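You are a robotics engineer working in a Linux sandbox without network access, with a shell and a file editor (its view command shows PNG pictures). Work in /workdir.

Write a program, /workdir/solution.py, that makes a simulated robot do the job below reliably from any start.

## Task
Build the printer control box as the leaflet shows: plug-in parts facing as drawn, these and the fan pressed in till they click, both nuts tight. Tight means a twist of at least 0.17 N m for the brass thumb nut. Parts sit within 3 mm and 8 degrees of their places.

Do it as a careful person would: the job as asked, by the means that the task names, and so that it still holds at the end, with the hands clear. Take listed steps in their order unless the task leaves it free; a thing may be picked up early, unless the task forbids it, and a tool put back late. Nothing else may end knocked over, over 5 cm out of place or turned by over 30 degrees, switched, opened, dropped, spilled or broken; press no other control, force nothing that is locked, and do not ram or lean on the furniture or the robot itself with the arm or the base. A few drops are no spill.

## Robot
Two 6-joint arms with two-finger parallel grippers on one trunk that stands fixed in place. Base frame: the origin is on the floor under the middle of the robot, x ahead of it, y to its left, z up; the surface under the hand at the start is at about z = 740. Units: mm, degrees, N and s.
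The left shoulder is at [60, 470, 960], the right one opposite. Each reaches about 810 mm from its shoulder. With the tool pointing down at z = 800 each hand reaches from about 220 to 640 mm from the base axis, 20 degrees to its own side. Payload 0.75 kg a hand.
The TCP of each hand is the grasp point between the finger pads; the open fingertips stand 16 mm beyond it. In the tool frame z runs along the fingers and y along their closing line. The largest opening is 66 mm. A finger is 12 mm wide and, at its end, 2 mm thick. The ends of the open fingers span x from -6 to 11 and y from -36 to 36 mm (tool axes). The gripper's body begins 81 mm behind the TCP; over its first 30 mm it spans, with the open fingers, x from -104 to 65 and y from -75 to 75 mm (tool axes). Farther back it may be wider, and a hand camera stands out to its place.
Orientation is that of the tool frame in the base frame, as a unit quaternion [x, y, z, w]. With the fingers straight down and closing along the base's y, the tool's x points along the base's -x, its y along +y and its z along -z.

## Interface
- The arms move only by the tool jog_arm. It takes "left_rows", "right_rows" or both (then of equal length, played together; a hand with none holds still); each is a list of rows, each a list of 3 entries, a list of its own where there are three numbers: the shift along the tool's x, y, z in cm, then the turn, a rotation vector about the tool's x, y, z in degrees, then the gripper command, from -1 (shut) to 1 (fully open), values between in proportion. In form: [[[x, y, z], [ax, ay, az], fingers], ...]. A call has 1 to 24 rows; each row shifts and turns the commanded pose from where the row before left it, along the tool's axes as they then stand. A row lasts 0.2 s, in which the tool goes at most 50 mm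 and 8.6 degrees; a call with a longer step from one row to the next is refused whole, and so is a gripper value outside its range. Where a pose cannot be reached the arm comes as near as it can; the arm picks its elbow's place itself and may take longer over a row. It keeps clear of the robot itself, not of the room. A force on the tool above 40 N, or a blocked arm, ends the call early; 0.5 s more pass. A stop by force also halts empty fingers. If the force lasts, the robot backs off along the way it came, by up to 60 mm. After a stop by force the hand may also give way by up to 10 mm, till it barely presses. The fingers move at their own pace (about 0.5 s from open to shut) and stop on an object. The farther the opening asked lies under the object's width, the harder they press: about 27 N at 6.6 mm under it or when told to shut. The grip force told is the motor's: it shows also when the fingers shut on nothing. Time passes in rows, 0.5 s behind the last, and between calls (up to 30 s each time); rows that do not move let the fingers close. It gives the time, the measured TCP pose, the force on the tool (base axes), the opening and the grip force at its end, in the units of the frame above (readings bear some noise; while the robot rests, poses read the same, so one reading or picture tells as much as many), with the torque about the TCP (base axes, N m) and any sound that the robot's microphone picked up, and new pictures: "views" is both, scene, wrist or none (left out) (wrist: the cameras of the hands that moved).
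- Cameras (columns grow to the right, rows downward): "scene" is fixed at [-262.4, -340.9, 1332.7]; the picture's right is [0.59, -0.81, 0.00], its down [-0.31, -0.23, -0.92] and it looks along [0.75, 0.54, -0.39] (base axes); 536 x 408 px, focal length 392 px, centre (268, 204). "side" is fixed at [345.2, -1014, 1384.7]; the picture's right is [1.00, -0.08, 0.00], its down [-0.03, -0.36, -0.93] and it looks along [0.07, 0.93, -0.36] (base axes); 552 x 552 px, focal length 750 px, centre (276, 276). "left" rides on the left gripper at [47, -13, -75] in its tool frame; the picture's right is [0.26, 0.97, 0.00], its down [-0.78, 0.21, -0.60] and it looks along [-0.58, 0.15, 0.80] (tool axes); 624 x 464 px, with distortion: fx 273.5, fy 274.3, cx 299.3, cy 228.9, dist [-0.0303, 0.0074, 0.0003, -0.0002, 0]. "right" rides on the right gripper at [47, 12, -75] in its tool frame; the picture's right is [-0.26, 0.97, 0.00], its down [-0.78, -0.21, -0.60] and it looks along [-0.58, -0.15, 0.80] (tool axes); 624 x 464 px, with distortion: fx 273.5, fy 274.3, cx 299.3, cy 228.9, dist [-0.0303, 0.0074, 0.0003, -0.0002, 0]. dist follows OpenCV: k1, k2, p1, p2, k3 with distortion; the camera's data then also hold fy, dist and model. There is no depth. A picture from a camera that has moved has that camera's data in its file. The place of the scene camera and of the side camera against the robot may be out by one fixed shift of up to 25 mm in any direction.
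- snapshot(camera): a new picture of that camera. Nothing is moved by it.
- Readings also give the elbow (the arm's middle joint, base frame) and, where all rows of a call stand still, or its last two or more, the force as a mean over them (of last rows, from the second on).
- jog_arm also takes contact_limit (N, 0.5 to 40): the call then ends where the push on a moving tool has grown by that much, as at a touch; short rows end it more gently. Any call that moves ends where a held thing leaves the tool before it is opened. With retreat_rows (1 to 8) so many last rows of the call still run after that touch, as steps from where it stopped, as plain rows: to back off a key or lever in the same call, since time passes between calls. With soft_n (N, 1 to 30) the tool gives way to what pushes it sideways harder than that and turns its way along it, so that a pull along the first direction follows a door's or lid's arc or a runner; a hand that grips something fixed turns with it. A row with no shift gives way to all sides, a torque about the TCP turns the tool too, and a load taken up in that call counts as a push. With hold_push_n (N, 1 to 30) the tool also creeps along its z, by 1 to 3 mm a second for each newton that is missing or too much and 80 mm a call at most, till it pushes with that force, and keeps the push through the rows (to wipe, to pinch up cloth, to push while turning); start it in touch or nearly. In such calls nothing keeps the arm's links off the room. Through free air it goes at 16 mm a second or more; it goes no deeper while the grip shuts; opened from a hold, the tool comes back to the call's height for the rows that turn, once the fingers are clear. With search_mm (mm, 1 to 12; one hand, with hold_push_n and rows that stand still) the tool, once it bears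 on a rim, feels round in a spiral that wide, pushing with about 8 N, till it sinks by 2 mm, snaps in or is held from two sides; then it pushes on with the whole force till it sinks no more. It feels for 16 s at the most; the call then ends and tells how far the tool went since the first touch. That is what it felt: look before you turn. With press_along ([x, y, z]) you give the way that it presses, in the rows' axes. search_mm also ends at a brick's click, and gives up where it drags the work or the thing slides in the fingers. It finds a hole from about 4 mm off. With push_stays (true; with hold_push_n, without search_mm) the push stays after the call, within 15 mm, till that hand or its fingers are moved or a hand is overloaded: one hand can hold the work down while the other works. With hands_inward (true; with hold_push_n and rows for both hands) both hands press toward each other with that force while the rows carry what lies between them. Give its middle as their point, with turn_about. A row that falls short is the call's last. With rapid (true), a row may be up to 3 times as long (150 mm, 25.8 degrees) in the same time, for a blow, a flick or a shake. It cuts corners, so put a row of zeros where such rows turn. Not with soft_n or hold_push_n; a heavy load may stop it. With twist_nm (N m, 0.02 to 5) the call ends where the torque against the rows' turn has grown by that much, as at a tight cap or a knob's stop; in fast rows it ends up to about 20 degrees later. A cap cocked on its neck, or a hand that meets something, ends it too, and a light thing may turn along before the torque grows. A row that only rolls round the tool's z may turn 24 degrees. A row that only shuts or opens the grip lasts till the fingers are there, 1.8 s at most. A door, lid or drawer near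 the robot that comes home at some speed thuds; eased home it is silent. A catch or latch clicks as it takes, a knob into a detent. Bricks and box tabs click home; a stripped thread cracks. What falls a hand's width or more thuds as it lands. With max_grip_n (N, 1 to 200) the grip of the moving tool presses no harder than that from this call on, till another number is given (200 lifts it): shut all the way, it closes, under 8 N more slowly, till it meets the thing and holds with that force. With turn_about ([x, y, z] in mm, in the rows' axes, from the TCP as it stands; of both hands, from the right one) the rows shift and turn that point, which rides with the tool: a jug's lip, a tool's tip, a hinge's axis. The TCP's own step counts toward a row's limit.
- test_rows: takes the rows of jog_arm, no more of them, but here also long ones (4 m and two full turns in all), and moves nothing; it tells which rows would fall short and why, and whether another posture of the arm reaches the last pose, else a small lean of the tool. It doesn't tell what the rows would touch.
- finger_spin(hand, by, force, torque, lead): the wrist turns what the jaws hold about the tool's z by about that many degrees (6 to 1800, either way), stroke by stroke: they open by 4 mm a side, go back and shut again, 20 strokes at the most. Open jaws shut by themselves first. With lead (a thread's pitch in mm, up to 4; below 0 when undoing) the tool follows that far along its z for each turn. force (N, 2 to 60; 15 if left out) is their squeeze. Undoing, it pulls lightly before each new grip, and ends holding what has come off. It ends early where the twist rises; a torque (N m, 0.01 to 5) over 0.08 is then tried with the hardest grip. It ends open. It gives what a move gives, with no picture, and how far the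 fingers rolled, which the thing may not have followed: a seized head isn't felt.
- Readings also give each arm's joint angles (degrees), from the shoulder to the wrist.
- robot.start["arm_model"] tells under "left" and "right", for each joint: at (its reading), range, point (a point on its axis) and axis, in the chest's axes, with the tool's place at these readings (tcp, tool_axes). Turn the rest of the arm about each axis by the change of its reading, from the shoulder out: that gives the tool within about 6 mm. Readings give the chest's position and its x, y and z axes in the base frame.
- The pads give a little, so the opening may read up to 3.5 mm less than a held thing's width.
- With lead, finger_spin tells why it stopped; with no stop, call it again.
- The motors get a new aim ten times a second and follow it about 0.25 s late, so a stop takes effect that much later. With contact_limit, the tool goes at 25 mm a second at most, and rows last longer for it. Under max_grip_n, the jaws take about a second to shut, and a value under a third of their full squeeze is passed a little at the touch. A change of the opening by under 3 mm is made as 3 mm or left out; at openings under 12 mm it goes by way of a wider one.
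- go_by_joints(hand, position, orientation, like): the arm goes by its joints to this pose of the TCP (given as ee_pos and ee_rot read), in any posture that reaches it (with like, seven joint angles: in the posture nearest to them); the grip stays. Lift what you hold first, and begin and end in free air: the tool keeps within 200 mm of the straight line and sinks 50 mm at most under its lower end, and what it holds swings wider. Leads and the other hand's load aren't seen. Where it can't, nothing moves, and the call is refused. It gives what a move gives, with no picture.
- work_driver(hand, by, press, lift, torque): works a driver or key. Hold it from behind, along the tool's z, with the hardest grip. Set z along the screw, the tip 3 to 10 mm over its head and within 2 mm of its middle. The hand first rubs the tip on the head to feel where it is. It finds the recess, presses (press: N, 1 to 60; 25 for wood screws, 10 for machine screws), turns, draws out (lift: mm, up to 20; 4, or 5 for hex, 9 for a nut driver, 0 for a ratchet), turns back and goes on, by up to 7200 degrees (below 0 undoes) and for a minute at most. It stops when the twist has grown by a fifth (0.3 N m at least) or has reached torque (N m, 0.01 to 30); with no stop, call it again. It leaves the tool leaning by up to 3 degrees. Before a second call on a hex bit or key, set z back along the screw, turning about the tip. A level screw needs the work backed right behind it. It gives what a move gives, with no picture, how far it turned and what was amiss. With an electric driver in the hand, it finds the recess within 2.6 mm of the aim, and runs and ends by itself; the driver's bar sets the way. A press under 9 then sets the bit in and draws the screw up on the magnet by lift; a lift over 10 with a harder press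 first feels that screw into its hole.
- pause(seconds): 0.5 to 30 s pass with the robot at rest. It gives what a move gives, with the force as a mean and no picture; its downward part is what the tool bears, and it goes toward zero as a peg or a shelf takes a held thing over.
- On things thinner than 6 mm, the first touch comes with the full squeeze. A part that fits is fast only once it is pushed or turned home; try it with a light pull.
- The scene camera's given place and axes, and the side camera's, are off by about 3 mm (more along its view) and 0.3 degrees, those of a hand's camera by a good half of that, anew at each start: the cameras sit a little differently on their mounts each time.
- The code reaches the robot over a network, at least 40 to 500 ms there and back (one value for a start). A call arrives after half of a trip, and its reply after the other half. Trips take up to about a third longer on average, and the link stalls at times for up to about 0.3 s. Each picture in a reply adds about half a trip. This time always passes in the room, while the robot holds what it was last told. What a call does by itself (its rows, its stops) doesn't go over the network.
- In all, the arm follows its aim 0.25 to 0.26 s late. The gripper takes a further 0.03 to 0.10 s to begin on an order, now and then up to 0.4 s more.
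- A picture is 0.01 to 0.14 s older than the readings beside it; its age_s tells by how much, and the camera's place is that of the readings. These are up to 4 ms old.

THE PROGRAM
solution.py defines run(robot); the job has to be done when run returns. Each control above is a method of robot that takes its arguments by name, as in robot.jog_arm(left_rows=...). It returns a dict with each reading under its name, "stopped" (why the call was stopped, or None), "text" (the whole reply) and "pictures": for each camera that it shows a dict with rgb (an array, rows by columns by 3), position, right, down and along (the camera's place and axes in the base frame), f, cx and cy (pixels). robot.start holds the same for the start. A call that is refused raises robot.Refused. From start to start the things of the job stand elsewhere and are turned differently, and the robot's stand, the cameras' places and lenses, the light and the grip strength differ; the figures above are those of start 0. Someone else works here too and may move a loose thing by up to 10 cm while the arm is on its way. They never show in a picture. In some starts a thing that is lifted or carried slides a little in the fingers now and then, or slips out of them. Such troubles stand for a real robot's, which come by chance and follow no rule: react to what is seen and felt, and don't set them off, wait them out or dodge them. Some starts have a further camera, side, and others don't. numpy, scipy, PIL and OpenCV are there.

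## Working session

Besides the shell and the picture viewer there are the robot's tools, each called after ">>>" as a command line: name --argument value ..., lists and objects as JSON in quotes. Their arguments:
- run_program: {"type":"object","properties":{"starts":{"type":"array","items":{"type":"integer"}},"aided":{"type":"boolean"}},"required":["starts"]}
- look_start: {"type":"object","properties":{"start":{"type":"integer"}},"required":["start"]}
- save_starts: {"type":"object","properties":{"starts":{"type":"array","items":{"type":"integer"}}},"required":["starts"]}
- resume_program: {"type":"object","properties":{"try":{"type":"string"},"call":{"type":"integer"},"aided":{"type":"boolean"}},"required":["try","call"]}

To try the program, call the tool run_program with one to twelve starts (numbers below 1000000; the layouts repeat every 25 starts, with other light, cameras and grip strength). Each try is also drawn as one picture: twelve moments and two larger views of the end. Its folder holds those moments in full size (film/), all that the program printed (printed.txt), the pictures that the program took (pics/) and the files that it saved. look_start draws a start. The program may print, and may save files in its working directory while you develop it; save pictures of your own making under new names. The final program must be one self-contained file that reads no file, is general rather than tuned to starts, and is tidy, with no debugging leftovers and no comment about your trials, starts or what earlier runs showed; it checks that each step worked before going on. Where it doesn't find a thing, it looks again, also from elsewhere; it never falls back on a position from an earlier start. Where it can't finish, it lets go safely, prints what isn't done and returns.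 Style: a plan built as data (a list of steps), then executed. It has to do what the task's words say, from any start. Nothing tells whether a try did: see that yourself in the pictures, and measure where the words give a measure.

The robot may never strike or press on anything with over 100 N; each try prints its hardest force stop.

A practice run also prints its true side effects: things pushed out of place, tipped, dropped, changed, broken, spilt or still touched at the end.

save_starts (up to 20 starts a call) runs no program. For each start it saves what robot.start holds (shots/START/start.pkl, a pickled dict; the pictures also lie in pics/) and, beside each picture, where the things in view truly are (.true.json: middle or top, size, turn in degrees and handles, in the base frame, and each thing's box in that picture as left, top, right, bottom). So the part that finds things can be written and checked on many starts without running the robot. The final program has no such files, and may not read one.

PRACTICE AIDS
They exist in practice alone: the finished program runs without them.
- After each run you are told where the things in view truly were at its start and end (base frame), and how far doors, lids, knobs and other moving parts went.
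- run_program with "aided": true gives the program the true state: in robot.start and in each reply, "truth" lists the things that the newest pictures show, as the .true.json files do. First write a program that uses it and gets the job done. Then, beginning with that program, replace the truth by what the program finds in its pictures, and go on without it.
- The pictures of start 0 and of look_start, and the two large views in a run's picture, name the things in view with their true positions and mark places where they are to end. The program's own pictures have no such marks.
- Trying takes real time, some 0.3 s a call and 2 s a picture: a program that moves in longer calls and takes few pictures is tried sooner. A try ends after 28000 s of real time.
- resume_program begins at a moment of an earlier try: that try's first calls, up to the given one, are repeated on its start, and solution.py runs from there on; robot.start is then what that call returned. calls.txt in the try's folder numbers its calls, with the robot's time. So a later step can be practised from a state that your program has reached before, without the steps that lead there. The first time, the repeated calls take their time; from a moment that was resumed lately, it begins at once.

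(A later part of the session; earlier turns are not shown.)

```bash
cd /workdir && cat src/e_arm.py src/f_bench.py src/g_hand.py
```

```text
# ---------------------------------------------------------------- the arms

# How far a joint's command must lead it before it moves: for friction, for friction under load and for
# sag, the last two for each metre of the hand's lever about the joint.
FRICTION = np.array([0.15, 0.38, 0.05, 0.15, 0.22, 0.19])
LOAD_FRICTION = np.array([0, 1.6, 1.37, 0, 0, 0])
SAG = np.array([0, 2.93, 1.0, 4.0, 0, 0])
STIFFNESS = np.array([150, 220, 340, 80, 135, 11])  # N m for each radian
JOINTS = [0, 1, 3, 4, 5, 6]


class Arm:
    """One arm. `reading` and `command` are the motors' angles; poses going in and out are true ones."""

    def __init__(self, robot, name):
        self.robot, self.name = robot, name
        shoulder = np.add(robot.start["chest position"], robot.start["arm_model"][name]["point"][1])
        self.chain = Chain(np.round(shoulder), -1 if name == "left" else 1)
        self.offsets = np.zeros(6)
        self.more_lead, self.more_slack = np.zeros(6), np.zeros(6)
        self.clicked = False
        self.take(robot.start)
        self.command, self.jaws = self.reading, self.opening

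    def take(self, reply):
        """Takes the readings from a reply and tells whether the call ran to its end."""
        self.reply = reply
        self.clicked |= any(sound in reply["text"] for sound in ("snap", "click"))
        self.opening = reply[self.name + "_opening"]
        coarse = np.array(reply[self.name + "_joint angles"])[JOINTS]
        miss = reply[self.name + "_ee_pos"] - self.chain.forward(coarse)[:3, 3]
        self.reading = coarse + np.linalg.pinv(self.chain.jacobian(coarse)[:3]) @ miss
        if reply["stopped"]:
            self.command = self.reading
        return not reply["stopped"]

    @property
    def joints(self):
        return self.reading + self.offsets

    @property
    def push(self):
        return self.reply[self.name + "_wrist_force"][2]

    @property
    def tool(self):
        return self.chain.forward(self.joints)

    def send(self, command):
        """Gives the motors an absolute command near by, which is truer than rows are."""
        goal = self.chain.forward(command)
        try:
            reply = self.robot.go_by_joints(hand=self.name, position=goal[:3, 3].tolist(),
                                            orientation=Rotation.from_matrix(goal[:3, :3]).as_quat().tolist(),
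                                            like=self.reply[self.name + "_joint angles"])
        except self.robot.Refused:
            return self.play([command])
        self.command = command
        return self.take(reply)

    def play(self, commands, pace=8.0, **options):
        """Sends the motors through these angles in short rows that turn the tool by `pace` at most."""
        rows, here = [], self.chain.forward(self.command)
        for command in commands:
            change = command - self.command
            speeds = [self.chain.jacobian(q) @ change for q in np.linspace(self.command, command, 4)]
            count = int(max(max(norm(v[:3]) / 42, norm(v[3:]) / pace) for v in speeds)) + 1
            for q in np.linspace(self.command, command, count + 1)[1:]:
                step, here = inverse(here) @ self.chain.forward(q), self.chain.forward(q)
                rows.append([*np.round([step[:3, 3] / 10, rotvec(step)], 7).tolist(), min(2 * self.jaws / FULL_OPENING - 1, 1)])
            self.command = command
        for first in range(0, len(rows), 24):
            if not self.take(self.robot.jog_arm(**{self.name + "_rows": rows[first:first + 24]}, **options)):
                return False
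        return True

    def lead(self, q, change):
        """How far each command has to be ahead of its joint for the joint to make this change."""
        levers = -np.degrees(self.chain.jacobian(q, (0, 0, -110))[2]) / 1000
        slack = FRICTION + LOAD_FRICTION * np.abs(levers) + self.more_slack
        return np.clip(change / 0.05, -1, 1) * slack - SAG * levers + self.more_lead

    def follow(self, path):
        """Moves through these true joint angles; where a joint turns about, its slack is taken up first."""
        commands = [self.command]
        for before, q in zip([self.joints] + path, path):
            taut = before - self.offsets + self.lead(before, q - before)
            if np.abs(taut - commands[-1]).max() > 0.7:
                commands.append(taut)
            commands.append(q - self.offsets + self.lead(q, q - before))
        return self.play(commands[1:])

    def step(self, T, free=False):
        """Moves the tool a short way to T. A step through free air also shows how great the slack is."""
        q = self.chain.solve(T)
        change, far = q - self.joints, norm(gap(self.tool, T)[:3]) > 5
        lead, lag = self.lead(q, change), self.command - self.reading
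        if far and np.abs(lead - lag)[:3].max() > 0.6:
            self.send(self.command + 0.8 * (lead - lag))
        arrived = self.send(q - self.offsets + lead)
        if free and arrived and self.push < 8:
            shortfall = 0.25 * np.clip(q - self.joints, -0.4, 0.4) * (np.abs(change) > 0.1) * (np.abs(change) < 4)
            self.more_lead += shortfall
            self.more_slack += shortfall * np.sign(change)
        return arrived

    def press(self, T, force):
        """Presses down on what the fingertips bear on, plumb with T, each joint giving its due share."""
        here, below = (self.chain.solve(shift(z=self.tool[2, 3] - T[2, 3] - drop) @ T) for drop in (0, 1))
        torques = -force * np.degrees(self.chain.jacobian(here, FINGER_TIP)[2]) / 1000
        command = below - self.offsets + self.lead(here, 2 * (below - here)) + np.degrees(torques / STIFFNESS)
        return self.play(np.linspace(self.command, command, 4)[1:])

    def press_till_click(self, T, most, stray):
        """Presses harder and harder till a click is heard, the push reads `most`, or the hand strays this far aside."""
        for force in range(6, 50, 3):
            miss = carry(self.tool, FINGER_TIP) - carry(T, FINGER_TIP)
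            if self.clicked or self.push > most or norm(miss[:2]) > stray or miss[2] < -4 or not self.press(T, force):
                break
            log('   pressed', force, gap(T, self.tool)[:3], self.reply[self.name + '_wrist_force'], self.clicked)  # dev

    def roll(self, to, pace, **options):
        """Rolls the wrist to this angle about the tool's z; gives how far it went and whether it was stopped."""
        before = self.joints[5]
        ended = self.play([np.r_[self.command[:5], self.chain.sense * to - self.offsets[5]]], pace, **options)
        return abs(self.joints[5] - before), not ended

    def twist(self, torque):
        """Turns the fingertips slowly about their middle by up to 60 degrees; tells whether this torque ended it."""
        rows = {self.name + "_rows": [[[0, 0, 0], [0, 0, 2.5], -1]] * 24}
        self.take(self.robot.jog_arm(**rows, turn_about=[FINGER_TIP[0], 0, 0], twist_nm=torque))
        return "torque" in (self.reply["stopped"] or "")

    def relax(self):
        """Takes the strain off the joints without moving them."""
        self.send(self.reading + self.lead(self.joints, np.zeros(6)))

    def set_jaws(self, opening):
        self.jaws = opening
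        self.play([self.command])


# ---------------------------------------------------------------- what stands on the bench

BENCH = 740.0
FAR = 45.0
FLAT_TOPS = {"module board": 8, "hood board": 8, "case": 6, "main board": 0, "hood": 33}


class Trouble(Exception):
    """A step did not work this time."""


class NoWay(Trouble):
    """No grasp takes a thing where it is to go."""


class Thing:
    def __init__(self, kind, T, shape=None):
        self.kind, self.T, self.shape = kind, T, shape or SHAPES[kind]
        self.seat = None
        self.clicked = False

    @property
    def middle(self):
        return carry(self.T, self.shape.middle)

    def covers(self, points, margin=0):
        """Whether these points lie over or under the thing, which stands upright, or this near to it."""
        return (np.abs((points[..., :2] - self.T[:2, 3]) @ self.T[:2, :2]) < self.shape.half[:2] + margin).all(-1)


def obstacle(corners):
    return Thing("obstacle", pose(), Shape([("black", np.asarray(corners, float))], 20.0))


class Bench:
    """The things as they were last seen. A part that is built in has a seat: its pose in the case."""

    def __init__(self):
        self.things = []
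        self.obstacles = [obstacle(box("black", (-200, 165), 1400, (0, 850))[1])]
        self.front = 0.0
        self.tried = []

    def all(self, *kinds):
        return [thing for thing in self.things if thing.kind in kinds]

    def one(self, kind):
        return self.all(kind)[0]

    def others(self, *without):
        return [thing for thing in self.things if thing not in without]

    def box(self):
        """The case and all that is built into it."""
        return [thing for thing in self.things if thing.seat is not None]

    def loose(self, *kinds):
        return [thing for thing in self.all(*kinds) if thing.seat is None]

    def built_in(self, kind, seat):
        """The thing of this kind that is on or over this seat, if there is one."""
        return next((thing for thing in self.box() if thing.kind == kind and norm(gap(thing.seat, seat)[:2]) < 1), None)

    def grips_tried(self, thing):
        """The tool poses of the grips that came to nothing where this thing lies."""
        return [tool for tool in self.tried if norm(carry(tool, FINGER_TIP) - thing.middle) < 25]

    def move_box(self, T):
        for thing in self.box():
            thing.T = T @ thing.seat

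    def room(self, points, without=(), floor=BENCH):
        """How far each point is from the nearest thing, up to FAR."""
        room = np.minimum(points[:, 2] - floor, FAR)
        for thing in self.others(*without) + self.obstacles:
            room = np.minimum(room, thing.shape.distance((points - thing.T[:3, 3]) @ thing.T[:3, :3], FAR))
        return room

    def level(self, points):
        """The height of the uppermost flat top at each point."""
        levels = np.full(np.shape(points)[:-1], BENCH)
        for thing in self.all(*FLAT_TOPS):
            levels = np.maximum(levels, thing.covers(points) * (thing.T[2, 3] + FLAT_TOPS[thing.kind]))
        return levels

    def rise_to_rest(self, thing):
        """How far a thing has to be raised for it just to touch the flat top that it seems to lie on."""
        lowest = min(carry(thing.T, thing.shape.corners), key=lambda corner: corner[2])
        return min(self.level(np.array([lowest, thing.middle])) - lowest[2], key=abs)


# ---------------------------------------------------------------- moving and looking with one hand

JOINT_RANGE = np.array([[-100, -70, 25, -120, 16, -168], [100, 66, 165, 120, 121, 168]])
GRIPPER_BLOCKS = [((-22, 22), (-75, 75), (-100, -66)), ((44, 62), (-22, 22), (-92, -74)),
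                  ((-104, -50), (-22, 22), (-135, -103)), ((-45, 28), (-35, 35), (-190, -100))]
Shot = namedtuple("Shot", "hand image reading opening")


@functools.lru_cache(maxsize=None)
def hand_points(opening):
    """Points all over the fingers and the gripper, and the room that each of them needs."""
    points, needs = [], []
    for z in (16.6, 14.5, 12, 9, 6, 2, -2, -7, -12, -18, -25, -32, -40, -50, -60):
        low, high, inner, outer = (np.interp(z, (-40, 16.6), ends) for ends in ((-22, -1), (23, 8.8), (5.7, 0), (27, 2.1)))
        for x, y, side in itertools.product(np.linspace(low, high, 6), np.linspace(inner, outer, 3), (-1, 1)):
            points.append((x, side * (y + opening / 2), z))
            needs.append(0.07 * (16.6 - z))
    for spans in GRIPPER_BLOCKS:
        block = list(itertools.product(*(np.linspace(a, b, int((b - a) / 19) + 2) for a, b in spans)))
        points += block
        needs += [8.0] * len(block)
    return np.array(points), np.array(needs)


def spare_range(q):
    """How far these joint angles are from the nearest end of their working range."""
    return np.minimum(q - JOINT_RANGE[0], JOINT_RANGE[1] - q).min(-1)


class Hand(Arm):
    """An arm with its camera, which keeps itself and what it holds clear of the things on the bench."""

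    def __init__(self, robot, name, bench):
        super().__init__(robot, name)
        self.bench = bench
        self.camera = Camera(robot.start["pictures"][name], self.tool)
        self.held = self.grip = self.way = None
        self.grip_edges, self.askew = 0.0, False
        self.home = shift(290, 0.95 * self.chain.shoulder[1], BENCH + 220) @ DOWN

    def shoot(self):
        self.take(self.robot.pause(seconds=0.5))
        rgb = self.robot.snapshot(camera=self.name)["pictures"][self.name]["rgb"]
        return Shot(self, self.camera.lens.straighten(rgb), self.reading, self.opening)

    def view(self, shot):
        camera = self.camera
        return View(camera.lens, shot.image * camera.gain, self.chain.forward(shot.reading + self.offsets) @ camera.mount,
                    camera.hidden(shot.opening))

    def reaches(self, T, margin=0):
        return spare_range(self.chain.solve(T)) >= margin

    def leeway(self, T):
        """The least spare room round the hand and its load with the tool at T."""
        points, needs = hand_points(round(max(self.opening, self.jaws)))
        if self.held:
            load = carry(self.grip, self.held.shape.points[::5])
            points, needs = np.r_[points, load], np.r_[needs, np.zeros(len(load))]
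        return (self.bench.room(carry(T, points), [self.held]) - needs).min()

    def route(self, T):
        """Joint angles that lead to T, over the lowest arch that gains room as it leaves its two ends."""
        ends = [(end, self.leeway(end)) for end in (self.tool, T)]
        for lift in (0, 20, 45, 80, 130, 190):
            level = max(self.tool[2, 3], T[2, 3]) + lift - 20
            path = [np.clip(self.chain.solve(shift(z=level - end[2, 3]) @ end), *JOINT_RANGE)
                    for end, _ in ends if lift and level > end[2, 3] + 5] + [self.chain.solve(T)]
            between = [self.chain.forward(q) for a, b in zip([self.joints] + path, path)
                       for q in np.linspace(a, b, int(np.abs((b - a) / (2, 2, 3, 5, 5, 12)).max()) + 3)[1:-1]]
            if all(self.leeway(here) + 2 >= min(28, *(room + 0.25 * norm(here[:3, 3] - end[:3, 3]) for end, room in ends))
                   for here in between):
                break
        return path

    def move(self, T):
        while not self.follow(self.route(T)):
            if self.held or "left the tool" not in self.reply["stopped"]:
                raise Trouble("the %s arm was stopped on its way" % self.name)

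    def line(self, T):
        """Moves the tool straight to T."""
        twist = gap(self.tool, T)
        shares = np.linspace(0, 1, int(norm(twist[:3]) / 12) + 2)[1:]
        return self.follow([self.chain.solve(nudge(self.tool, share * twist)) for share in shares])

    def reach(self, T, tolerance=1.0):
        """Steps through free air to T and corrects what the fingertips missed it by; height counts half."""
        for _ in range(4):
            arrived = self.step(T, free=True)
            miss = carry(T, FINGER_TIP) - carry(self.tool, FINGER_TIP)
            if not arrived or (self.push > 11 and miss[2] < -3):
                raise Trouble("the %s hand met something on its way" % self.name)
            if norm(miss * (1, 1, 0.5)) < tolerance:
                break
        log('   reach', _ + 1, miss, self.more_lead[1:3] * 10, self.more_slack[1:3] * 10)  # dev

    def sink(self, T, heights, strain=1.8):
        """Steps down through these heights above T till the hand is held up by this much; gives the height reached."""
        for height in heights:
            before = self.tool[2, 3]
            self.step(shift(z=height) @ T)
            log('   sink', height, gap(T, self.tool)[:3], self.reply[self.name + '_wrist_force'][2])  # dev
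            if self.tool[2, 3] - T[2, 3] > height + strain and before - self.tool[2, 3] < 0.6:
                break
        return self.tool[2, 3] - T[2, 3]

    def park(self):
        if norm(gap(self.tool, self.home)) > 25:
            self.move(self.home)

    def viewpoints(self, point, distance):
        """The tool poses in reach that show the point from this distance, and the directions they see it from."""
        outward = heading(point - self.chain.shoulder)
        leans = np.array([turn(z=outward) @ turn(y=-lean) @ turn(x=side)
                          for lean in (-15, 0, 15, 30, 45) for side in (-30, -15, 0, 15, 30)])
        aims = carry(self.camera.mount, distance * unit(np.array([(0, -0.45, 1), (0, -0.12, 1)])))
        rolls = np.array([turn(z=roll) @ DOWN @ pose(-aim) for roll in range(0, 360, 20) for aim in aims])
        poses = (pose(point) @ leans[:, None] @ rolls).reshape(-1, 4, 4)
        poses = poses[self.reaches(poses)]
        return poses, unit((poses @ self.camera.mount)[:, :3, 3] - point)

    def travel(self, poses):
        """A measure of the way to each pose, about in seconds."""
        return np.abs((self.chain.solve(poses) - self.joints) / (25, 25, 30, 40, 40, 40)).max(-1)

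    def shoot_from(self, poses, costs):
        """Takes a picture from the cheapest of these poses that has room."""
        self.jaws = 0 if self.held else FULL_OPENING
        for T in poses[np.argsort(costs)]:
            if self.leeway(T) > 20:
                self.move(T)
                return self.shoot()
        raise Trouble("there is no free place to look from")
```

```bash
cd /workdir && echo "{'cap':3200}" > cfg.txt && cat lg.sh && cat sm.py && python3 sm.py '024_start30' '024_start33' | cut -c1-260 | head -60
```

```text
#!/bin/bash
# lg.sh RUN from to [exclude regex]
awk -v a=$2 -v b=$3 '{n=substr($1,2)+0} n>=a&&n<=b' /workdir/runs/$1/log.txt | grep -Ev "${4:- sink | reach | pressed }" | sed 's/\[-\?0\. -\?0\. -\?0\. -\?0\. -\?0\. -\?0\. *\]/=/' | cut -c1-${5:-190}
import sys,glob,re
# sm.py [-a] RUN... : per-step summary (only steps with trouble unless -a)
ALL='-a' in sys.argv
for run in [a for a in sys.argv[1:] if a!='-a']:
  for d in sorted(glob.glob(f'/workdir/runs/{run}'),key=lambda d:int(d.split('start')[-1])):
    print('\n##',d.split('/')[-1],end=''); cur=[]; head=''
    def flush():
        s=' '.join(cur)
        if ALL or re.search('[A-Z]{3}|thud|crack',s) or s.count(' e')>2: print('\n'+head,s,end='')
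    for l in open(d+'/log.txt'):
        w=l.split()
        if len(w)<2: continue
        n=w[0]
        if w[1]=='==': flush(); head=f'{n} s{w[3]} '+w[6]; cur=[]
        elif w[1]=='way': cur.append('w'+str(l.count("('")))
        elif w[1]=='entered': cur.append('e%.1f'%float(re.search(r'(\S+) true',l)[1]))
        elif w[1]=='rose': cur.append('r'+w[2][:-1])
        elif w[1:3]==['pressed','home']: cur.append('ph'+w[3][0].lower())
        elif 'in hand SLID' in l: cur.append('SLID')
        elif w[1]=='TROUBLE': cur.append(f'{n}TRB:'+' '.join(w[2:]).replace('the ','')+';')
        elif 'heard' in l: cur.append(re.search("heard: ([^']*)",l)[1]+('' if 'snap' in l else n))
        elif 'STOPPED' in l and 'torque grew' not in l: cur.append(n+'STOP:'+('force' if 'force' in l else l.split(':',1)[-1][:40].strip()))
        elif 'REFUSED' in l: cur+=['REF']*('REF' not in cur)
        elif 'Error' in l: cur.append('ERR'+l[-150:])
        elif w[1]=='real': last=f' [{n} {float(w[2])/60:.0f}min]'; flush(); cur=[]; head=''; print(last,end='')
    if cur: flush()
print()

## 024_start30
#312 s4 driver w2 w1 #361TRB:INJECTED [-17.7 -11.9]; #380TRB:driver slipped out of fingers; w3 w2 w1 e0.7 r2.6 phf #543TRB:driver did not click; w3 pop#567 SLID w2 w3 w2 w2 w1 #788TRB:case was not where it had been; w2 w1 e3.4 snap pht
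#1027 s6 driver w3 #1044TRB:driver was not where it had been; #1088TRB:no hand could get a grip on driver; #1131TRB:no hand could get a grip on driver; #1174TRB:no hand could get a grip on driver; #1217TRB:no hand could get a grip on driver; #1260TRB:no hand c
#1347 s7 radio w1 e5.0 phf #1440TRB:radio did not click; w1 #1479TRB:radio was not where it had been; w2 #1548TRB:radio was not where it had been; w2 #1587TRB:radio was not where it had been; w1 #1665TRB:radio was not gripped; w1 #1787TRB:no hand could get a g
#1878 s8 red w2 w1 SLID e1.7 snap
#2094 s10 green w3 w2 #2150TRB:green plug was not where it had been; w2 #2175TRB:left hand met something on its way; w3 w3 w3 w3 w3 w3 #2393TRB:green plug could not be turned right way up; w3 w3 w3 w3 w3 w3 #2613TRB:green plug could not be turned right way up;
#3401 s11 orange w3 #3401TRB:ERR "solution.py", line 1750, in take_hold hand.set_jaws(min(way.opening + 14, FULL_OPENING)) ~~~~~~~~~~~~~^^^^^^^^^^^^^^^^^^^^^^^^^^^^^^^^^^^^^ File "solution.py", line 784, in set_jaws self.play([self.command]) ~~~~~~~~~^^^^^^^^^
#3401 s12 hood #3401TRB:ERR ) ~~~~~~~~~^^^ File "solution.py", line 954, in move while not self.follow(self.route(T)): ~~~~~~~~~~~^^^^^^^^^^^^^^^ File "solution.py", line 735, in follow return self.play(commands[1:]) ~~~~~~~~~^^^^^^^^^^^^^^ File "solution.py",
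## 024_start33
#224 s2 main w1 SLID e7.1
#369 s4 driver w2 w1 e-0.6 r-0.2 r-0.2 e-0.7 r-0.1 r0.0 e-2.0 r-0.3 r-0.4 e-1.4 r-0.3 r-0.3 e3.7 snap
#516 s5 driver w2 w1 #565TRB:INJECTED [-12.9 7.7]; #584TRB:driver slipped out of fingers; w1 #616TRB:driver was not gripped; w1 e4.9 snap
#660 s6 driver w2 SLID w1 e-2.3 r-0.1 r-0.1 snap e4.8
#754 s7 radio w1 #772TRB:INJECTED [8.7 21.7]; SLID #827TRB:radio slipped out of fingers; w1 thud, thud#865 w2 #1162TRB:radio was not gripped; #1175TRB:main board was not found again; #1188TRB:main board was not found again; #1201TRB:main board was not found ag
#1241 s8 red w3 w2 w1 #1330TRB:case was not where it had been; #1361TRB:main board was not found again; #1374TRB:main board was not found again; #1387TRB:main board was not found again; #1400TRB:main board was not found again; #1413TRB:main board was not found
#1440 s9 blue w3 #1471TRB:blue fuse was not gripped; #1485TRB:main board was not found again; #1498TRB:main board was not found again; #1511TRB:main board was not found again; #1524TRB:main board was not found again; #1537TRB:main board was not found again; #1
#1564 s10 green w3 w2 w1 #1657TRB:case was not where it had been; #1691TRB:main board was not found again; #1704TRB:main board was not found again; #1717TRB:main board was not found again; #1730TRB:main board was not found again; #1743TRB:main board was not fo
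#1770 s11 orange w3 w2 w1 #1866TRB:case was not where it had been; #1900TRB:main board was not found again; #1913TRB:main board was not found again; #1926TRB:main board was not found again; #1939TRB:main board was not found again; #1952TRB:main board was not f
#1979 s12 hood w1 #1982TRB:case was not where it had been; #1995TRB:main board was not found again; #2008TRB:main board was not found again; #2021TRB:main board was not found again; #2034TRB:main board was not found again; #2047TRB:main board was not found aga
```

```bash
cd /workdir && cat src/i_planner.py
```

```text
# ---------------------------------------------------------------- choosing grasps

PINCH = np.array([3.9, 0.0, 12.0])
STEEPEST_LEAN = 55.0
SEATING_LEANS = {"nut": 4.0, "red fuse": 17.0, "blue fuse": 17.0}
HOVER = 28.0

# Where a thing can be pinched: heading of the closing line, point between the fingers, width, cost and widest lean.
Pinch = namedtuple("Pinch", "closing point width cost lean", defaults=(0, 180))
FUSE_PINCHES = [Pinch(90, (0, 0, 14), 19), Pinch(0, (0, 0, 14), 5, 0.5)]
PINCHES = {
    "case": [Pinch(90, (0, -56, 10), 3)],
    "main board": [Pinch(90, (0, 0, 10), 14), Pinch(0, (0, 0, 10), 26, 0.3)],
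    "hood": [Pinch(0, (0, 0, 39), 46.6), Pinch(90, (0, 0, 39), 46.6)],
    "driver": [Pinch(90, (0, 2.75, 18.2), 13.5, 0, 15), Pinch(0, (0, 2.75, 18.2), 13.8, 0.2, 15),
               Pinch(90, (0, 0, 11.8), 21, 1), Pinch(0, (0, 1, 11.8), 15, 1.3)],
    "radio": [Pinch(0, (0, 0, 17), 21), Pinch(90, (0, 0, 28), 1.7, 2)],
    "red fuse": FUSE_PINCHES,
    "blue fuse": FUSE_PINCHES,
    "green plug": [Pinch(90, (0, 0, 14.5), 12), Pinch(0, (0, 0, 14.5), 21)],
    "orange plug": [Pinch(90, (0, 0, 14.5), 12), Pinch(0, (0, 0, 14.5), 12)],
    "nut": [Pinch(closing, (0, 0, 8), 23.6) for closing in range(15, 180, 30)],
    "fan": [Pinch(0, (0, 0, 16), 40), Pinch(90, (0, 0, 16), 40)],
}
# The tilts about x and y in which a part stays when it is set down on its way, each with a cost.
RESTS = {
    "driver": {(0, 0): 0, (0, 95): 0.5, (0, -95): 0.5, (-94, 0): 0.5, (123, 0): 0.5, (180, 0): 1},
    "radio": {(0, 0): 8, (90, 0): 6, (-90, 0): 6},
    "red fuse": {(0, 0): 1, (0, 90): 0.5, (0, -90): 0.5},
    "blue fuse": {(0, 0): 1, (0, 90): 0.5, (0, -90): 0.5},
    "green plug": {(0, 0): 0, (90, 0): 0.5, (-90, 0): 0.5, (0, 90): 1, (0, -90): 1},
    "orange plug": {(0, 0): 0, (90, 0): 0.5, (-90, 0): 0.5, (0, 90): 0.5, (0, -90): 0.5},
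    "nut": {(0, 0): 0, (90, 0): 3, (-90, 0): 3},
    "fan": {(0, 0): 0, (90, 0): 1, (-90, 0): 1, (0, 90): 1, (0, -90): 1},
}
# The tilts from which a part that is let go rights itself.
SELF_RIGHTING = {"driver": [(0, 7), (0, -7), (15, 0), (28, 0), (-15, 0)],
                 "green plug": [(7, 0), (-7, 0), (0, 20), (0, -20)], "orange plug": [(7, 0), (-7, 0), (0, 9), (0, -9)]}
Way = namedtuple("Way", "hand grasp opening width start goal rest")


@functools.lru_cache(maxsize=None)
def grasps(kind):
    """Tool poses in a thing's frame, with the width that each grips and its cost."""
    pinch = PINCH * (kind != "nut", 1, 1)
    table = [(pose(point) @ turn(z=closing - 90) @ turn(y=lean) @ DOWN @ turn(z=side) @ pose(-pinch), width, cost)
             for closing, point, width, cost, widest in PINCHES[kind]
             for lean in range(-widest, widest + 1, 5) for side in (0, 180)]
    return [np.array(column) for column in zip(*table)]


def rough_grasps(thing):
    """The same for grips from above across any two sides or corners, in which the thing may turn as they shut."""
    table = []
    for yaw in range(0, 360, 10):
        axes = inverse(thing.T) @ turn(z=yaw)
        corners = carry(inverse(axes), thing.shape.corners)
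        middle, width = (corners.min(0) + corners.max(0)) / 2, np.ptp(corners[:, 1])
        table += [(axes @ pose(middle) @ shift(along) @ turn(y=lean) @ DOWN @ pose(-PINCH), width, (width + abs(along)) / 2)
                  for along in (-4, 0, 4) for lean in (-25, 0, 25)]
    return [np.array(column) for column in zip(*table)]


def lean_of(tools):
    return angle(tools[..., :3, 2], -UP)


def way_out(tool):
    """The direction nearest to upward in which open fingers slide off what lies between them."""
    return unit(UP - tool[:3, 1] * tool[2, 1])


def posture_costs(hand, tools):
    """What it costs to work with the tool at each of these poses; infinite where the arm cannot."""
    spare, lean = spare_range(hand.chain.solve(tools)), lean_of(tools)
    corners = np.concatenate([box("black", *spans)[1] for spans in GRIPPER_BLOCKS])
    lowest = (tools[..., 2, :3] @ corners.T).min(-1) + tools[..., 2, 3]
    possible = (spare > 2) & (lean < STEEPEST_LEAN) & (lowest > BENCH + 4) & hand.reaches(shift(z=HOVER + 10) @ tools)
    return np.where(possible, (lean / 45) ** 2 + 0.15 * np.maximum(10 - spare, 0), np.inf)


def seating_costs(hand, kind, tools):
    """A part is best built in with the tool upright and the camera above it; a nut or a fuse only so."""
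    sight = angle(tools[..., :3, :3] @ (hand.camera.mount[:3, 3] - PINCH), UP)
    costs = (lean_of(tools) / 30) ** 2 + np.maximum(sight - 40, 0) / 10
    return np.where(lean_of(tools) < SEATING_LEANS.get(kind, STEEPEST_LEAN), costs, np.inf)


class Planner:
    """Chooses the hand and the grasp that take a thing to its goal, at once or by way of a rest."""

    def __init__(self, bench, hands):
        self.bench, self.hands = bench, hands

    def room(self, thing, T, tool, opening):
        """The least spare room round the hand at this pose, with the thing at T."""
        points, needs = hand_points(round(opening))
        points = carry(tool, points)
        room = np.minimum(self.bench.room(points, [thing]), thing.shape.distance(carry(inverse(T), points), FAR) + 1)
        return (room - needs).min()

    def fit_in(self, thing, T, grasp, width):
        """How the fingers get round a thing at T: cost, the grasp raised off the ground, and the opening."""
        tool, options = T @ grasp, [(np.inf, grasp, width)]
        out = way_out(tool)
        lowest_tip = carry(tool, [(-1, 0, 16.6), (8.8, 0, 16.6)]) @ out
        depth = (carry(T, thing.shape.corners) @ out).max() - lowest_tip.min()
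        for play, cost in ((11, 0), (6, 1)):
            for rise in np.arange(0, min(depth - 3, 7), 0.75):
                if self.room(thing, T, pose(rise * out) @ tool, width + play) > 0:
                    room = min(self.room(thing, T, pose((rise + up) * out) @ tool, width + play) for up in (3.5, 12))
                    above = min(self.room(thing, T, pose(up * out) @ tool, width + play) for up in (24, 36))
                    if min(room, above) > 0:
                        options.append((cost + max(3 - room, 0) + 0.7 * max(6 - above, 0) + 0.1 * rise,
                                        inverse(T) @ pose(rise * out) @ tool, width + play))
                    break
            if options[-1][0] < 1:
                break
        return min(options, key=lambda option: option[0])

    def free_spots(self, thing, near, keep_off=None):
        """Level places with room all round, on the bench or on a flat top, that lie near these points."""
        cells, spots, rooms = GROUND[::3, ::3].reshape(-1, 2), [], []
        tops = [(board, 8) for board in self.bench.all("module board", "hood board")]
        tops += [(hood, 33) for hood in self.bench.all("hood") if hood.seat is not None]
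        radius = thing.shape.half.max() + 4
        ring = prism("black", 0, 0, [0], 1)[1]
        for top, height in [(None, 0)] + tops:
            inside = top.covers(cells, -radius) if top else cells[:, 0] > self.bench.front + 60
            points = np.c_[cells, np.full(len(cells), top.T[2, 3] + height if top else BENCH)][inside]
            points = points[np.min([norm(points - point) for point in near], axis=0) < 260]
            rings = [points[:, None] + share * radius * ring + 3 * UP for share in (0.4, 0.8, 1.2, 1.6, 2.0, 2.4)]
            clear = [self.bench.room(one.reshape(-1, 3), [thing]).reshape(-1, len(ring)).min(1) > 1 for one in rings]
            spots.append(points)
            rooms.append(np.cumprod(clear, axis=0).sum(0))
        spots, rooms = np.concatenate(spots), np.concatenate(rooms)
        usable = (rooms >= 3) & (keep_off.shape.distance(spots, FAR) > radius + 10 if keep_off else True)
        spots, rooms, chosen = spots[usable], rooms[usable], []
        if not usable.any():
            return spots
        stretches = [np.maximum(norm(spots[:, :2] - hand.chain.shoulder[:2]) - 560, 0) for hand in self.hands]
        for point, stretch in itertools.product(near, stretches + [np.maximum(*stretches)]):
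            chosen.append(np.argmin(norm(spots - point) + 3 * stretch - 30 * rooms))
        return spots[sorted(set(chosen))]

    def rests(self, thing, spots):
        """How a part can be set down at these places: its pose when let go, its pose at rest, and a cost."""
        def standing(tilt):
            T = turn(*tilt) @ pose(-thing.shape.middle)
            return shift(z=-carry(T, thing.shape.corners)[:, 2].min()) @ T

        choices = [(standing(tilt), standing(tilt), cost) for tilt, cost in RESTS[thing.kind].items()]
        choices += [(standing(tilt), pose(), 1.0) for tilt in SELF_RIGHTING.get(thing.kind, [])]
        places = [pose(spot) @ turn(z=yaw) for spot in spots for yaw in range(0, 360, 30)]
        return [(place @ let_go, place @ at_rest, 1.5 + cost + norm(place[:3, 3] - thing.middle) / 400)
                for place in places for let_go, at_rest, cost in choices]

    def let_go_cost(self, thing, T, grasp, width):
        low, high = (self.room(thing, T, shift(z=up) @ T @ grasp, width + 5) for up in (0.5, 4))
        return max(3 - high, 0) if low > 0 else np.inf

    def reach_down(self, tools, opening):
        """The hand, and the one of these tool poses, that is easiest to work in and has room above it."""
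        points, needs = hand_points(opening)
        costs = np.array([posture_costs(hand, tools) + seating_costs(hand, None, tools)
                          + norm(tools[:, :3, 3] - hand.chain.shoulder) / 300 for hand in self.hands])
        for h, k in zip(*np.unravel_index(np.argsort(costs, axis=None), costs.shape)):
            if costs[h, k] < np.inf and (self.bench.room(carry(shift(z=2) @ tools[k], points)) > needs).all():
                return self.hands[h], tools[k]
        raise Trouble("no hand reaches into the box there")

    def way(self, thing, goals, keep_off=None, rough=False):
        """The first move of the cheapest chain that takes a thing to one of the goals, or with none, to any rest.

        A stop is the thing's pose, a goal or a rest; it has a pose of arrival and one of departure. A grasp's
        room at a pose is worked out only once the cheapest chain passes there.
        """
        tools, widths, own_costs = rough_grasps(thing) if rough else grasps(thing.kind)
        stops = [(thing.T, thing.T, np.inf)] + [(goal, goal, 0) for goal in goals]
        if thing.kind in RESTS:
            stops += self.rests(thing, self.free_spots(thing, [stop[0][:3, 3] for stop in stops[:2]], keep_off))
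        arrivals, departures, stays = (np.array(column) for column in zip(*stops))
        poses, index = np.unique(np.r_[arrivals, departures].round(6), axis=0, return_inverse=True)
        come, go = index.reshape(2, -1)
        ends = np.arange(len(goals) or len(stops) - 1) + 1
        costs = np.array([posture_costs(hand, poses[:, None] @ tools) for hand in self.hands]) + own_costs / 2
        costs[:, go[0]] += sum(3 * (angle((thing.T @ tools)[:, :3, 0], tried[:3, 0]) < 20)
                               for tried in self.bench.grips_tried(thing))
        if goals:
            costs[:, come[ends]] += [seating_costs(hand, thing.kind, arrivals[ends, None] @ tools) for hand in self.hands]
        checked = {}
        while True:
            values, onward = np.full(len(stops), np.inf), []
            for _ in range(4):
                values[ends] = 0
                onward.append(costs[:, come] + (stays + values)[:, None])
                values = (costs + onward[-1].min(1, keepdims=True)).min((0, 2))[go]
            if values[0] == np.inf:
                raise NoWay("no hand could get a grip on the %s" % thing.kind)
            chain, here = [], 0
            while here not in ends:
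                totals = onward.pop()
                h, k = np.unravel_index((costs[:, go[here]] + totals.min(1)).argmin(), costs[:, 0].shape)
                chain.append((h, k, here, totals[h, :, k].argmin()))
                here = chain[-1][3]
            unchecked = {(one, k) for _, k, a, b in chain for one in (go[a], come[b])} - set(checked)
            if not unchecked:
                h, k, _, stop = chain[0]
                log('way', thing.kind, int(angle(thing.T[:3, 2], UP)), values[0], [(self.hands[h].name, int(widths[k]), int(lean_of(departures[a] @ tools[k])), int(lean_of(arrivals[b] @ tools[k])), arrivals[b, :3, 3].astype(int).tolist(), int(angle(arrivals[b, :3, 2], UP))) for h, k, a, b in chain], len(checked))  # dev
                return Way(self.hands[h], *checked[go[0], k][1:], widths[k], thing.T, arrivals[stop],
                           None if goals and stop in ends else departures[stop])
            for one, k in unchecked:
                if goals and one in come[ends]:
                    checked[one, k] = [self.let_go_cost(thing, poses[one], tools[k], widths[k])]
                else:
                    checked[one, k] = self.fit_in(thing, poses[one], tools[k], widths[k])
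                costs[:, one, k] += checked[one, k][0]
```

```bash
cd /workdir && ./lg.sh 024_start30 490 575 ' sink | reach | pressed [0-9]|head pan' 200 | head -40; echo; ./lg.sh 024_start33 800 870 ' sink | reach | pressed [0-9]|head pan' 200 | head -30
```

```text
#494 rose 2.66 0.56
#508 released False [-0.8 9.4 0.9] yaw-180 tilt102 case[400, 62]-89
#511 box main board 0.63 0.87 [0.4 -0.7 0.1 -0. -0.1 -0. ]
#531 pressed home False -5.19 [-0.8 9.4 0.9] yaw-180 tilt102 case[400, 62]-89
#543 search driver [436. 84. 760.8] [('driver', 0.75, 0.94, 717), ('blue fuse', 0.51, 0.53, 107)]
#543 halo 0.00 0.36
#543 TROUBLE the driver did not click
#547 way driver 99 11.06 [('left', 21, 9, 4, [490, 106, 748], 95), ('left', 21, 45, 42, [496, 117, 740], 6), ('left', 13, 0, 0, [434, 74, 753], 0)] 122
#551 see driver 0.75 0.94 [0.6 -0.3 2.3 -0.2 0.4 1. ] -2.38
#555 see driver 0.79 0.94 [-0.1 -0.2 1. -0. 0.2 0.1] -2.16
#560 grip 21.00 22.00
#565 in hand NEW 0.38 0.74 0.94 [-0.4 -0.4 -0.5 -0.1 1. -1.9] 22.00
#567 !! ['heard: pop']
#568 in hand SLID 0.23 0.73 0.96 [-0.4 0. -1.6 -0.9 5.8 0.8] 19.80

#803 search radio [440. 424. 755.] [('radio', 0.48, 0.52, 144)]
#803 halo 0.06 3.82
#803 search radio [436. 392. 755.] [('radio', 0.35, 0.42, 66)]
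#803 halo 0.14 3.99
#810 search radio [436. -140. 755.] [('radio', 0.39, 0.47, 70)]
#810 halo 0.02 4.00
#818 search radio [436. 360. 755.] [('radio', 0.45, 0.4, 50)]
#818 halo 0.13 0.95
#824 search radio [336. 128. 760.6] [('radio', 0.41, 0.75, 480)]
#824 halo 0.00 1.08
#827 front radio [9.5 0. ] 1
#827 TROUBLE the radio slipped out of the fingers
#831 way radio 88 22.46 [('left', 24, 24, 27, [327, 205, 742], 90)] 141
#835 see radio 0.41 0.75 [-1.3 -0.4 2.4 1.7 -1. 1.4] -2.91
#841 see radio 0.40 0.76 [0.5 0.4 -0.2 -0.2 -0.6 -0. ] -1.38
#845 grip 24.29 11.70
#849 in hand NEW 0.07 0.32 0.71 [-0.6 -0.1 -1.3 0.3 -6.1 0. ] 10.70
#853 in hand  0.22 0.24 0.47  10.70
#864 see radio 0.08 0.17 [1.1 0.9 -1.4 -0.2 0. -1.6] 1.39
#865 !! ['heard: thud, thud']
```

```bash
cd /workdir && python3 sm.py 024_start56 024_start61 024_start35 024_start34 024_start28| cut -c1-330
```

```text
## 024_start56
#579 s6 driver w2 w1 #632TRB:INJECTED [2.7 -12.2]; #651TRB:driver slipped out of fingers; w3 w2 w1 e-0.8 r-0.2 r-0.1 e4.0 snap pht
#867 s8 red w2 w1 #927TRB:red fuse was not where it had been; w3 #967TRB:red fuse was not gripped; w3 #1002TRB:red fuse was not gripped; w1 w3 w2 w1 e0.2 r4.5 snap
#1165 s9 blue w3 #1182TRB:blue fuse was not where it had been; w2 w1 e0.2 r5.3 snap
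#1942 s17 fan w2 w1 #1996TRB:INJECTED [-12.5 14.9]; SLID #2184TRB:fan slipped out of fingers; w1 e7.8 snap [#2256 93min]
## 024_start61
#1016 s10 green w2 w1 #1067TRB:INJECTED [-9. -14.4]; thud#1068 #1187TRB:green plug slipped out of fingers; #1319TRB:no green plug was found; #1435TRB:no green plug was found; #1545TRB:no green plug was found; #1677TRB:no green plug was found; #1800TRB:no green plug was found; #1929TRB:no green plug was found; #2052TRB:no green p
#2053 s11 orange w3 w2 #2106STOP:force #2106TRB:right arm was stopped on its way; w1 #2172TRB:right hand met something on its way; w1 #2190TRB:right hand met something on its way; w1 w3 #2243TRB:right hand met something on its way; w3 w1 e2.0 snap pht
#2617 s15 nut w1 #2636TRB:INJECTED [11.1 1. ]; SLID #2655TRB:nut slipped out of fingers; w1 e4.5 [#2898 96min]
## 024_start35
#476 s6 driver w2 w1 e3.9 #580STOP:force phf #599TRB:driver did not click; snap pht
#757 s9 blue w2 w1 #813TRB:INJECTED [-16. -9.8]; #832TRB:blue fuse slipped out of fingers; #872TRB:no hand could get a grip on blue fuse; #912TRB:no hand could get a grip on blue fuse; w2 w1 e0.4 r4.5 snap
#1288 s13 nut w2 w1 #1341TRB:INJECTED [7.8 -2. ]; #1360TRB:nut slipped out of fingers; w2 w1 e4.8 [#1856 66min]
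## 024_start34
#249 s3 driver w1 #278TRB:driver was not gripped; w3 w2 w1 e4.0 snap
#393 s4 driver w2 w1 #445TRB:INJECTED [0.9 10. ]; SLID #464TRB:driver slipped out of fingers; w3 w2 w1 e-0.3 r0.0 r-0.1 snap e4.0
#1292 s13 nut w2 w1 #1347TRB:INJECTED [-21.4 -12.4]; SLID #1366TRB:nut slipped out of fingers; w1 e4.5
#1536 s15 nut w1 #1557TRB:nut was not where it had been; w2 w1 e4.3 [#1871 66min]
## 024_start28
#207 s2 main w1 SLID e7.4
#354 s4 driver w3 w2 w1 #437TRB:INJECTED [14.2 4.8]; #456TRB:driver slipped out of fingers; w2 w1 e4.6 snap
#1248 s12 hood w1 #1274TRB:hood slipped out of fingers; w1 SLID e13.5
#1332 s13 nut w2 w1 #1393TRB:INJECTED [-19.9 10.8]; #1412TRB:nut slipped out of fingers; w1 e4.2
#1857 s17 fan w1 SLID e6.0 snap [#1928 71min]
```

```bash
cd /workdir && ./lg.sh 024_start61 2053 2250 ' sink | pressed [0-9]|head pan|halo' 220 | head -70
```

```text
#2053 == STEP 11 plug the orange plug into socket HEAT
#2053 way orange plug 113 6.16 [('right', 12, 2, 24, [409, -81, 746], 90), ('right', 12, 45, 44, [436, -76, 740], 0), ('right', 12, 4, 4, [370, 22, 753], 0)] 37
#2057 see orange plug 0.80 0.90 [0.5 -0.6 -2. 0.6 0.9 1.3] 1.86
#2062 reach 3 [0.3 0.8 0.5] [0.5 -2.1] [0.1 0.8]
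#2064 see orange plug 0.91 0.90 [-0.1 -0.2 -0.5 0.3 0.1 0.2] 1.41
#2068 reach 3 [0.2 0.1 -0.3] [1.1 -1.4] [1. 1.1]
#2069 grip 12 10.70
#2074 in hand NEW 0.62 0.83 0.89 [-0.9 -0.3 -0.1 -0. -0. -0.3] 10.70
#2077 in hand  0.70 0.82 0.64  10.70
#2078 reach 1 [1.1 -0. -0.8] [0.7 -0.4] [0.5 0.1]
#2087 see orange plug 0.76 0.89 [0.2 0.7 -0.6 -3.9 0.7 0.5] 1.18
#2087 way orange plug 90 3.64 [('right', 12, 45, 44, [400, -75, 740], 0), ('right', 12, 4, 4, [370, 22, 753], 0)] 18
#2091 see orange plug 0.42 0.65 [1. -0.5 -1.3 -1.9 2.4 2.8] 1.60
#2094 reach 2 [0.1 -0.7 0.8] [0.7 -1.1] [0.6 0.7]
#2096 see orange plug 0.46 0.64 [0.2 -0.1 0.6 -0.5 0.3 -0.3] 0.25
#2098 reach 1 [-0. 0.4 0.6] [0.7 -1.5] [0.6 1.2]
#2099 grip 12 11.10
#2104 in hand NEW 0.30 0.84 0.61 [-4.6 -0.1 -4.9 0.6 -16.2 -0.9] 10.70
#2106 !! STOPPED stopped in row 2 (right hand): the force on the tool passed its limit at 49 N (the readings are from after the stop); the commanded pose is now the measured one
#2106 !! ['stopped in row 2 (right hand): the force on the tool passed its limit at 49 N (the readings are from after the stop); the commanded pose is now the measured one']
#2106 TROUBLE the right arm was stopped on its way
#2108 in hand  0.83 0.88 0.83  10.70
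#2111 in hand  0.84 0.87 0.79  10.70
#2113 reach 2 [-0.5 0.7 -1. ] [1.2 -1.5] [1.1 -0.8]
#2121 see orange plug 0.78 0.81 [2.3 0.2 2. -17.6 -1.9 3.8] 0.99
#2134 search green plug [368. 4. 760.6] [('green plug', 0.24, 0.25, -89)]
#2137 search green plug [388. 28. 760.6] [('green plug', 0.14, 0.2, -96)]
#2143 search green plug [396. 60. 760.6] [('green plug', 0.24, 0.53, 155)]
#2143 search green plug [360. 36. 760.6] [('green plug', 0.18, 0.23, -80)]
#2143 search green plug [376. 76. 760.6] [('green plug', 0.3, 0.27, -32)]
#2150 search orange plug [404. -76. 753.] [('orange plug', 0.85, 0.83, 567)]
#2153 front orange plug [6.9 0. 0. -6.1] 1
#2157 way orange plug 99 10.63 [('right', 15, 0, 18, [465, -73, 746], 90)] 67
#2162 see orange plug 0.88 0.91 [0.3 -0.4 -1.6 0.2 -0.1 -1. ] 1.56
#2166 reach 2 [0.2 0.4 1. ] [0.4 -1.3] [0.9 -0.6]
#2168 see orange plug 0.84 0.90 [-0.6 0.1 -0.8 -0.2 0.1 0.2] 1.56
#2172 TROUBLE the right hand met something on its way
#2177 way orange plug 99 10.63 [('right', 15, 0, 18, [469, -93, 746], 90)] 23
#2182 see orange plug 0.85 0.87 [-0.3 -1. -2.1 -0.6 1.1 0.3] 2.03
#2185 reach 2 [-0.4 -0.4 1.9] [0.5 -1.9] [1.1 0. ]
#2187 see orange plug 0.79 0.85 [0.4 -0.2 -0.2 0. -0.1 -0.3] 1.25
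#2190 TROUBLE the right hand met something on its way
#2194 way orange plug 99 11.10 [('right', 15, 24, 23, [465, -97, 746], 90)] 29
#2199 see orange plug 0.80 0.89 [0.1 0. -0.6 -0.6 0. 1. ] 0.68
#2202 reach 2 [0.3 -0.9 -0.7] [-0.1 -0.7] [0.5 0.1]
#2204 see orange plug 0.85 0.89 [0.4 0.2 -0.5 -0.1 -0.5 0.1] 0.95
#2209 reach 4 [-0.4 -0.6 -1.9] [0.7 -0.6] [1.3 0.2]
#2210 grip 15.72 11.10
#2215 in hand NEW 0.16 0.71 0.91 [-2.6 0.1 -1. 3.1 6. -2.2] 11.10
#2218 in hand  0.65 0.78 0.90  10.70
#2222 reach 4 [-1.5 -1.4 -3.5] [2.3 -0.6] [2.8 0.2]
#2230 see orange plug 0.80 0.90 [0.2 -0.2 4.8 -0.1 -0.8 0.9] -4.69
#2230 way orange plug 90 6.56 [('right', 12, 10, 10, [410, -76, 746], 90), ('right', 12, 45, 44, [460, -100, 740], 0), ('right', 12, 4, 4, [370, 22, 753], 0)] 103
#2234 see orange plug 0.79 0.92 [-0.5 0.3 3.9 2.5 -0.4 -0.3] -3.65
#2239 reach 3 [-0.4 -0.4 0.9] [2. -0.5] [1.4 0.1]
#2241 see orange plug 0.70 0.93 [0. -0.5 0.7 0.2 -0.5 -0.6] -4.24
#2243 TROUBLE the right hand met something on its way
```

```bash
cd /workdir && ./lg.sh 024_start35 535 625 ' reach |head pan|halo' 160 | head -80
```

```text
#536 feeler [0. 0.]
#537 sink 6.00 [0.7 -0.3 8.2] 0.30
#538 sink 4.50 [0.3 0.1 5. ] 2.10
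#539 sink 3.00 [-0.1 -0. 3.3] 1.20
#540 sink 1.50 [-0.1 0.1 2.4] 4.40
#541 sink 0.00 [0.4 -0.2 2.1] 6.50
#543 entered driver 3.93 true [-0.7 -0.6 1.9] yaw-1 tilt2 case[354, 63]-89
#544 pressed 6 [1.1 -0.2 0.9] [4.4, -4.9, 11.7] False
#545 pressed 9 [1.2 -0.2 0.8] [3.4, -4.5, 16.2] False
#546 pressed 12 [1.3 -0.2 0.8] [0.3, 0.0, 17.1] False
#547 pressed 15 [1.5 -0.2 0.6] [-1.3, 3.1, 18.4] False
#548 pressed 18 [1.5 -0.2 0.6] [-0.2, 2.2, 21.0] False
#549 pressed 21 [1.7 -0.4 0.2] [-2.2, 4.7, 23.5] False
#557 released False [-0.7 -0.6 1.9] yaw0 tilt0 case[354, 63]-89
#560 box main board 0.58 0.92 [-0.1 -1.4 0.8 -0.7 0.5 0.1]
#563 sink 6.00 [0.4 0.1 5.8] 0.40
#564 sink 4.50 [0.4 0.3 4.9] 2.90
#565 sink 3.00 [-0.4 0.6 2. ] 1.80
#566 sink 1.50 [-0.3 0.7 1.8] -1.10
#567 sink 0.00 [-0.2 0.3 0. ] 3.20
#568 sink -1.50 [0.8 -1.1 0.3] 2.70
#569 sink -3.00 [1.2 -1.6 -0.7] 8.80
#570 sink -4.50 [1.2 -1.6 -0.9] 12.50
#571 pressed 6 [1.1 -1.5 -1. ] [0.5, -1.3, 12.4] False
#572 pressed 9 [1.1 -1.5 -1.2] [2.1, -5.2, 15.3] False
#573 pressed 12 [0.9 -1.3 -1.3] [-2.9, 4.0, 16.9] False
#574 pressed 15 [0.9 -1.4 -1.4] [0.0, 1.5, 19.4] False
#575 pressed 18 [0.8 -1.4 -1.4] [2.2, -2.7, 24.0] False
#576 pressed 21 [0.8 -1.4 -1.4] [-1.3, 1.2, 24.8] False
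#577 pressed 24 [0.8 -1.4 -1.5] [-1.8, 1.4, 29.4] False
#578 pressed 27 [0.8 -1.5 -1.5] [-0.4, 0.3, 32.8] False
#579 pressed 30 [0.8 -1.5 -1.5] [-0.9, 0.4, 35.0] False
#580 !! STOPPED stopped in row 3 (left hand): the force on the tool passed its limit at 40 N (the readings are from after the stop); the commanded pose is now t
#580 !! ['stopped in row 3 (left hand): the force on the tool passed its limit at 40 N (the readings are from after the stop); the commanded pose is now the mea
#587 pressed home False -0.55 [-0.7 -0.6 1.9] yaw0 tilt0 case[354, 63]-89
#599 search driver [384. 20. 761.7] [('driver', 0.83, 0.95, 1046), ('blue fuse', 0.38, 0.89, 459)]
#599 TROUBLE the driver did not click
#606 box main board 0.58 0.88 [-0.2 -0.8 1.3 -0.4 0.2 -0.2]
#611 sink 6.00 [-0.6 0.3 5.2] 2.60
#612 sink 4.50 [-0.5 0.6 3.6] 1.70
#613 sink 3.00 [0.4 -0.2 3. ] 1.40
#614 sink 1.50 [0.4 0.1 1.8] 2.90
#615 sink 0.00 [-0.5 0.3 0.3] 1.40
#616 sink -1.50 [-0.1 -0.2 -0. ] 4.20
#617 sink -3.00 [0.4 -0.7 -0.9] 6.60
#618 sink -4.50 [1.1 -1. -0.8] 4.50
#619 pressed 6 [1. -1.1 -1.1] [-1.1, 1.7, 9.8] False
#620 pressed 9 [1. -1.1 -1.2] [-0.4, 0.5, 13.9] False
#621 pressed 12 [1. -1.1 -1.3] [1.4, -1.6, 17.0] False
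#622 pressed 15 [0.8 -1.2 -1.6] [-0.7, 0.9, 18.0] False
#623 !! ['heard: snap']
#623 pressed 18 [0.3 -0.8 -2. ] [-4.0, 3.9, 21.7] True
```

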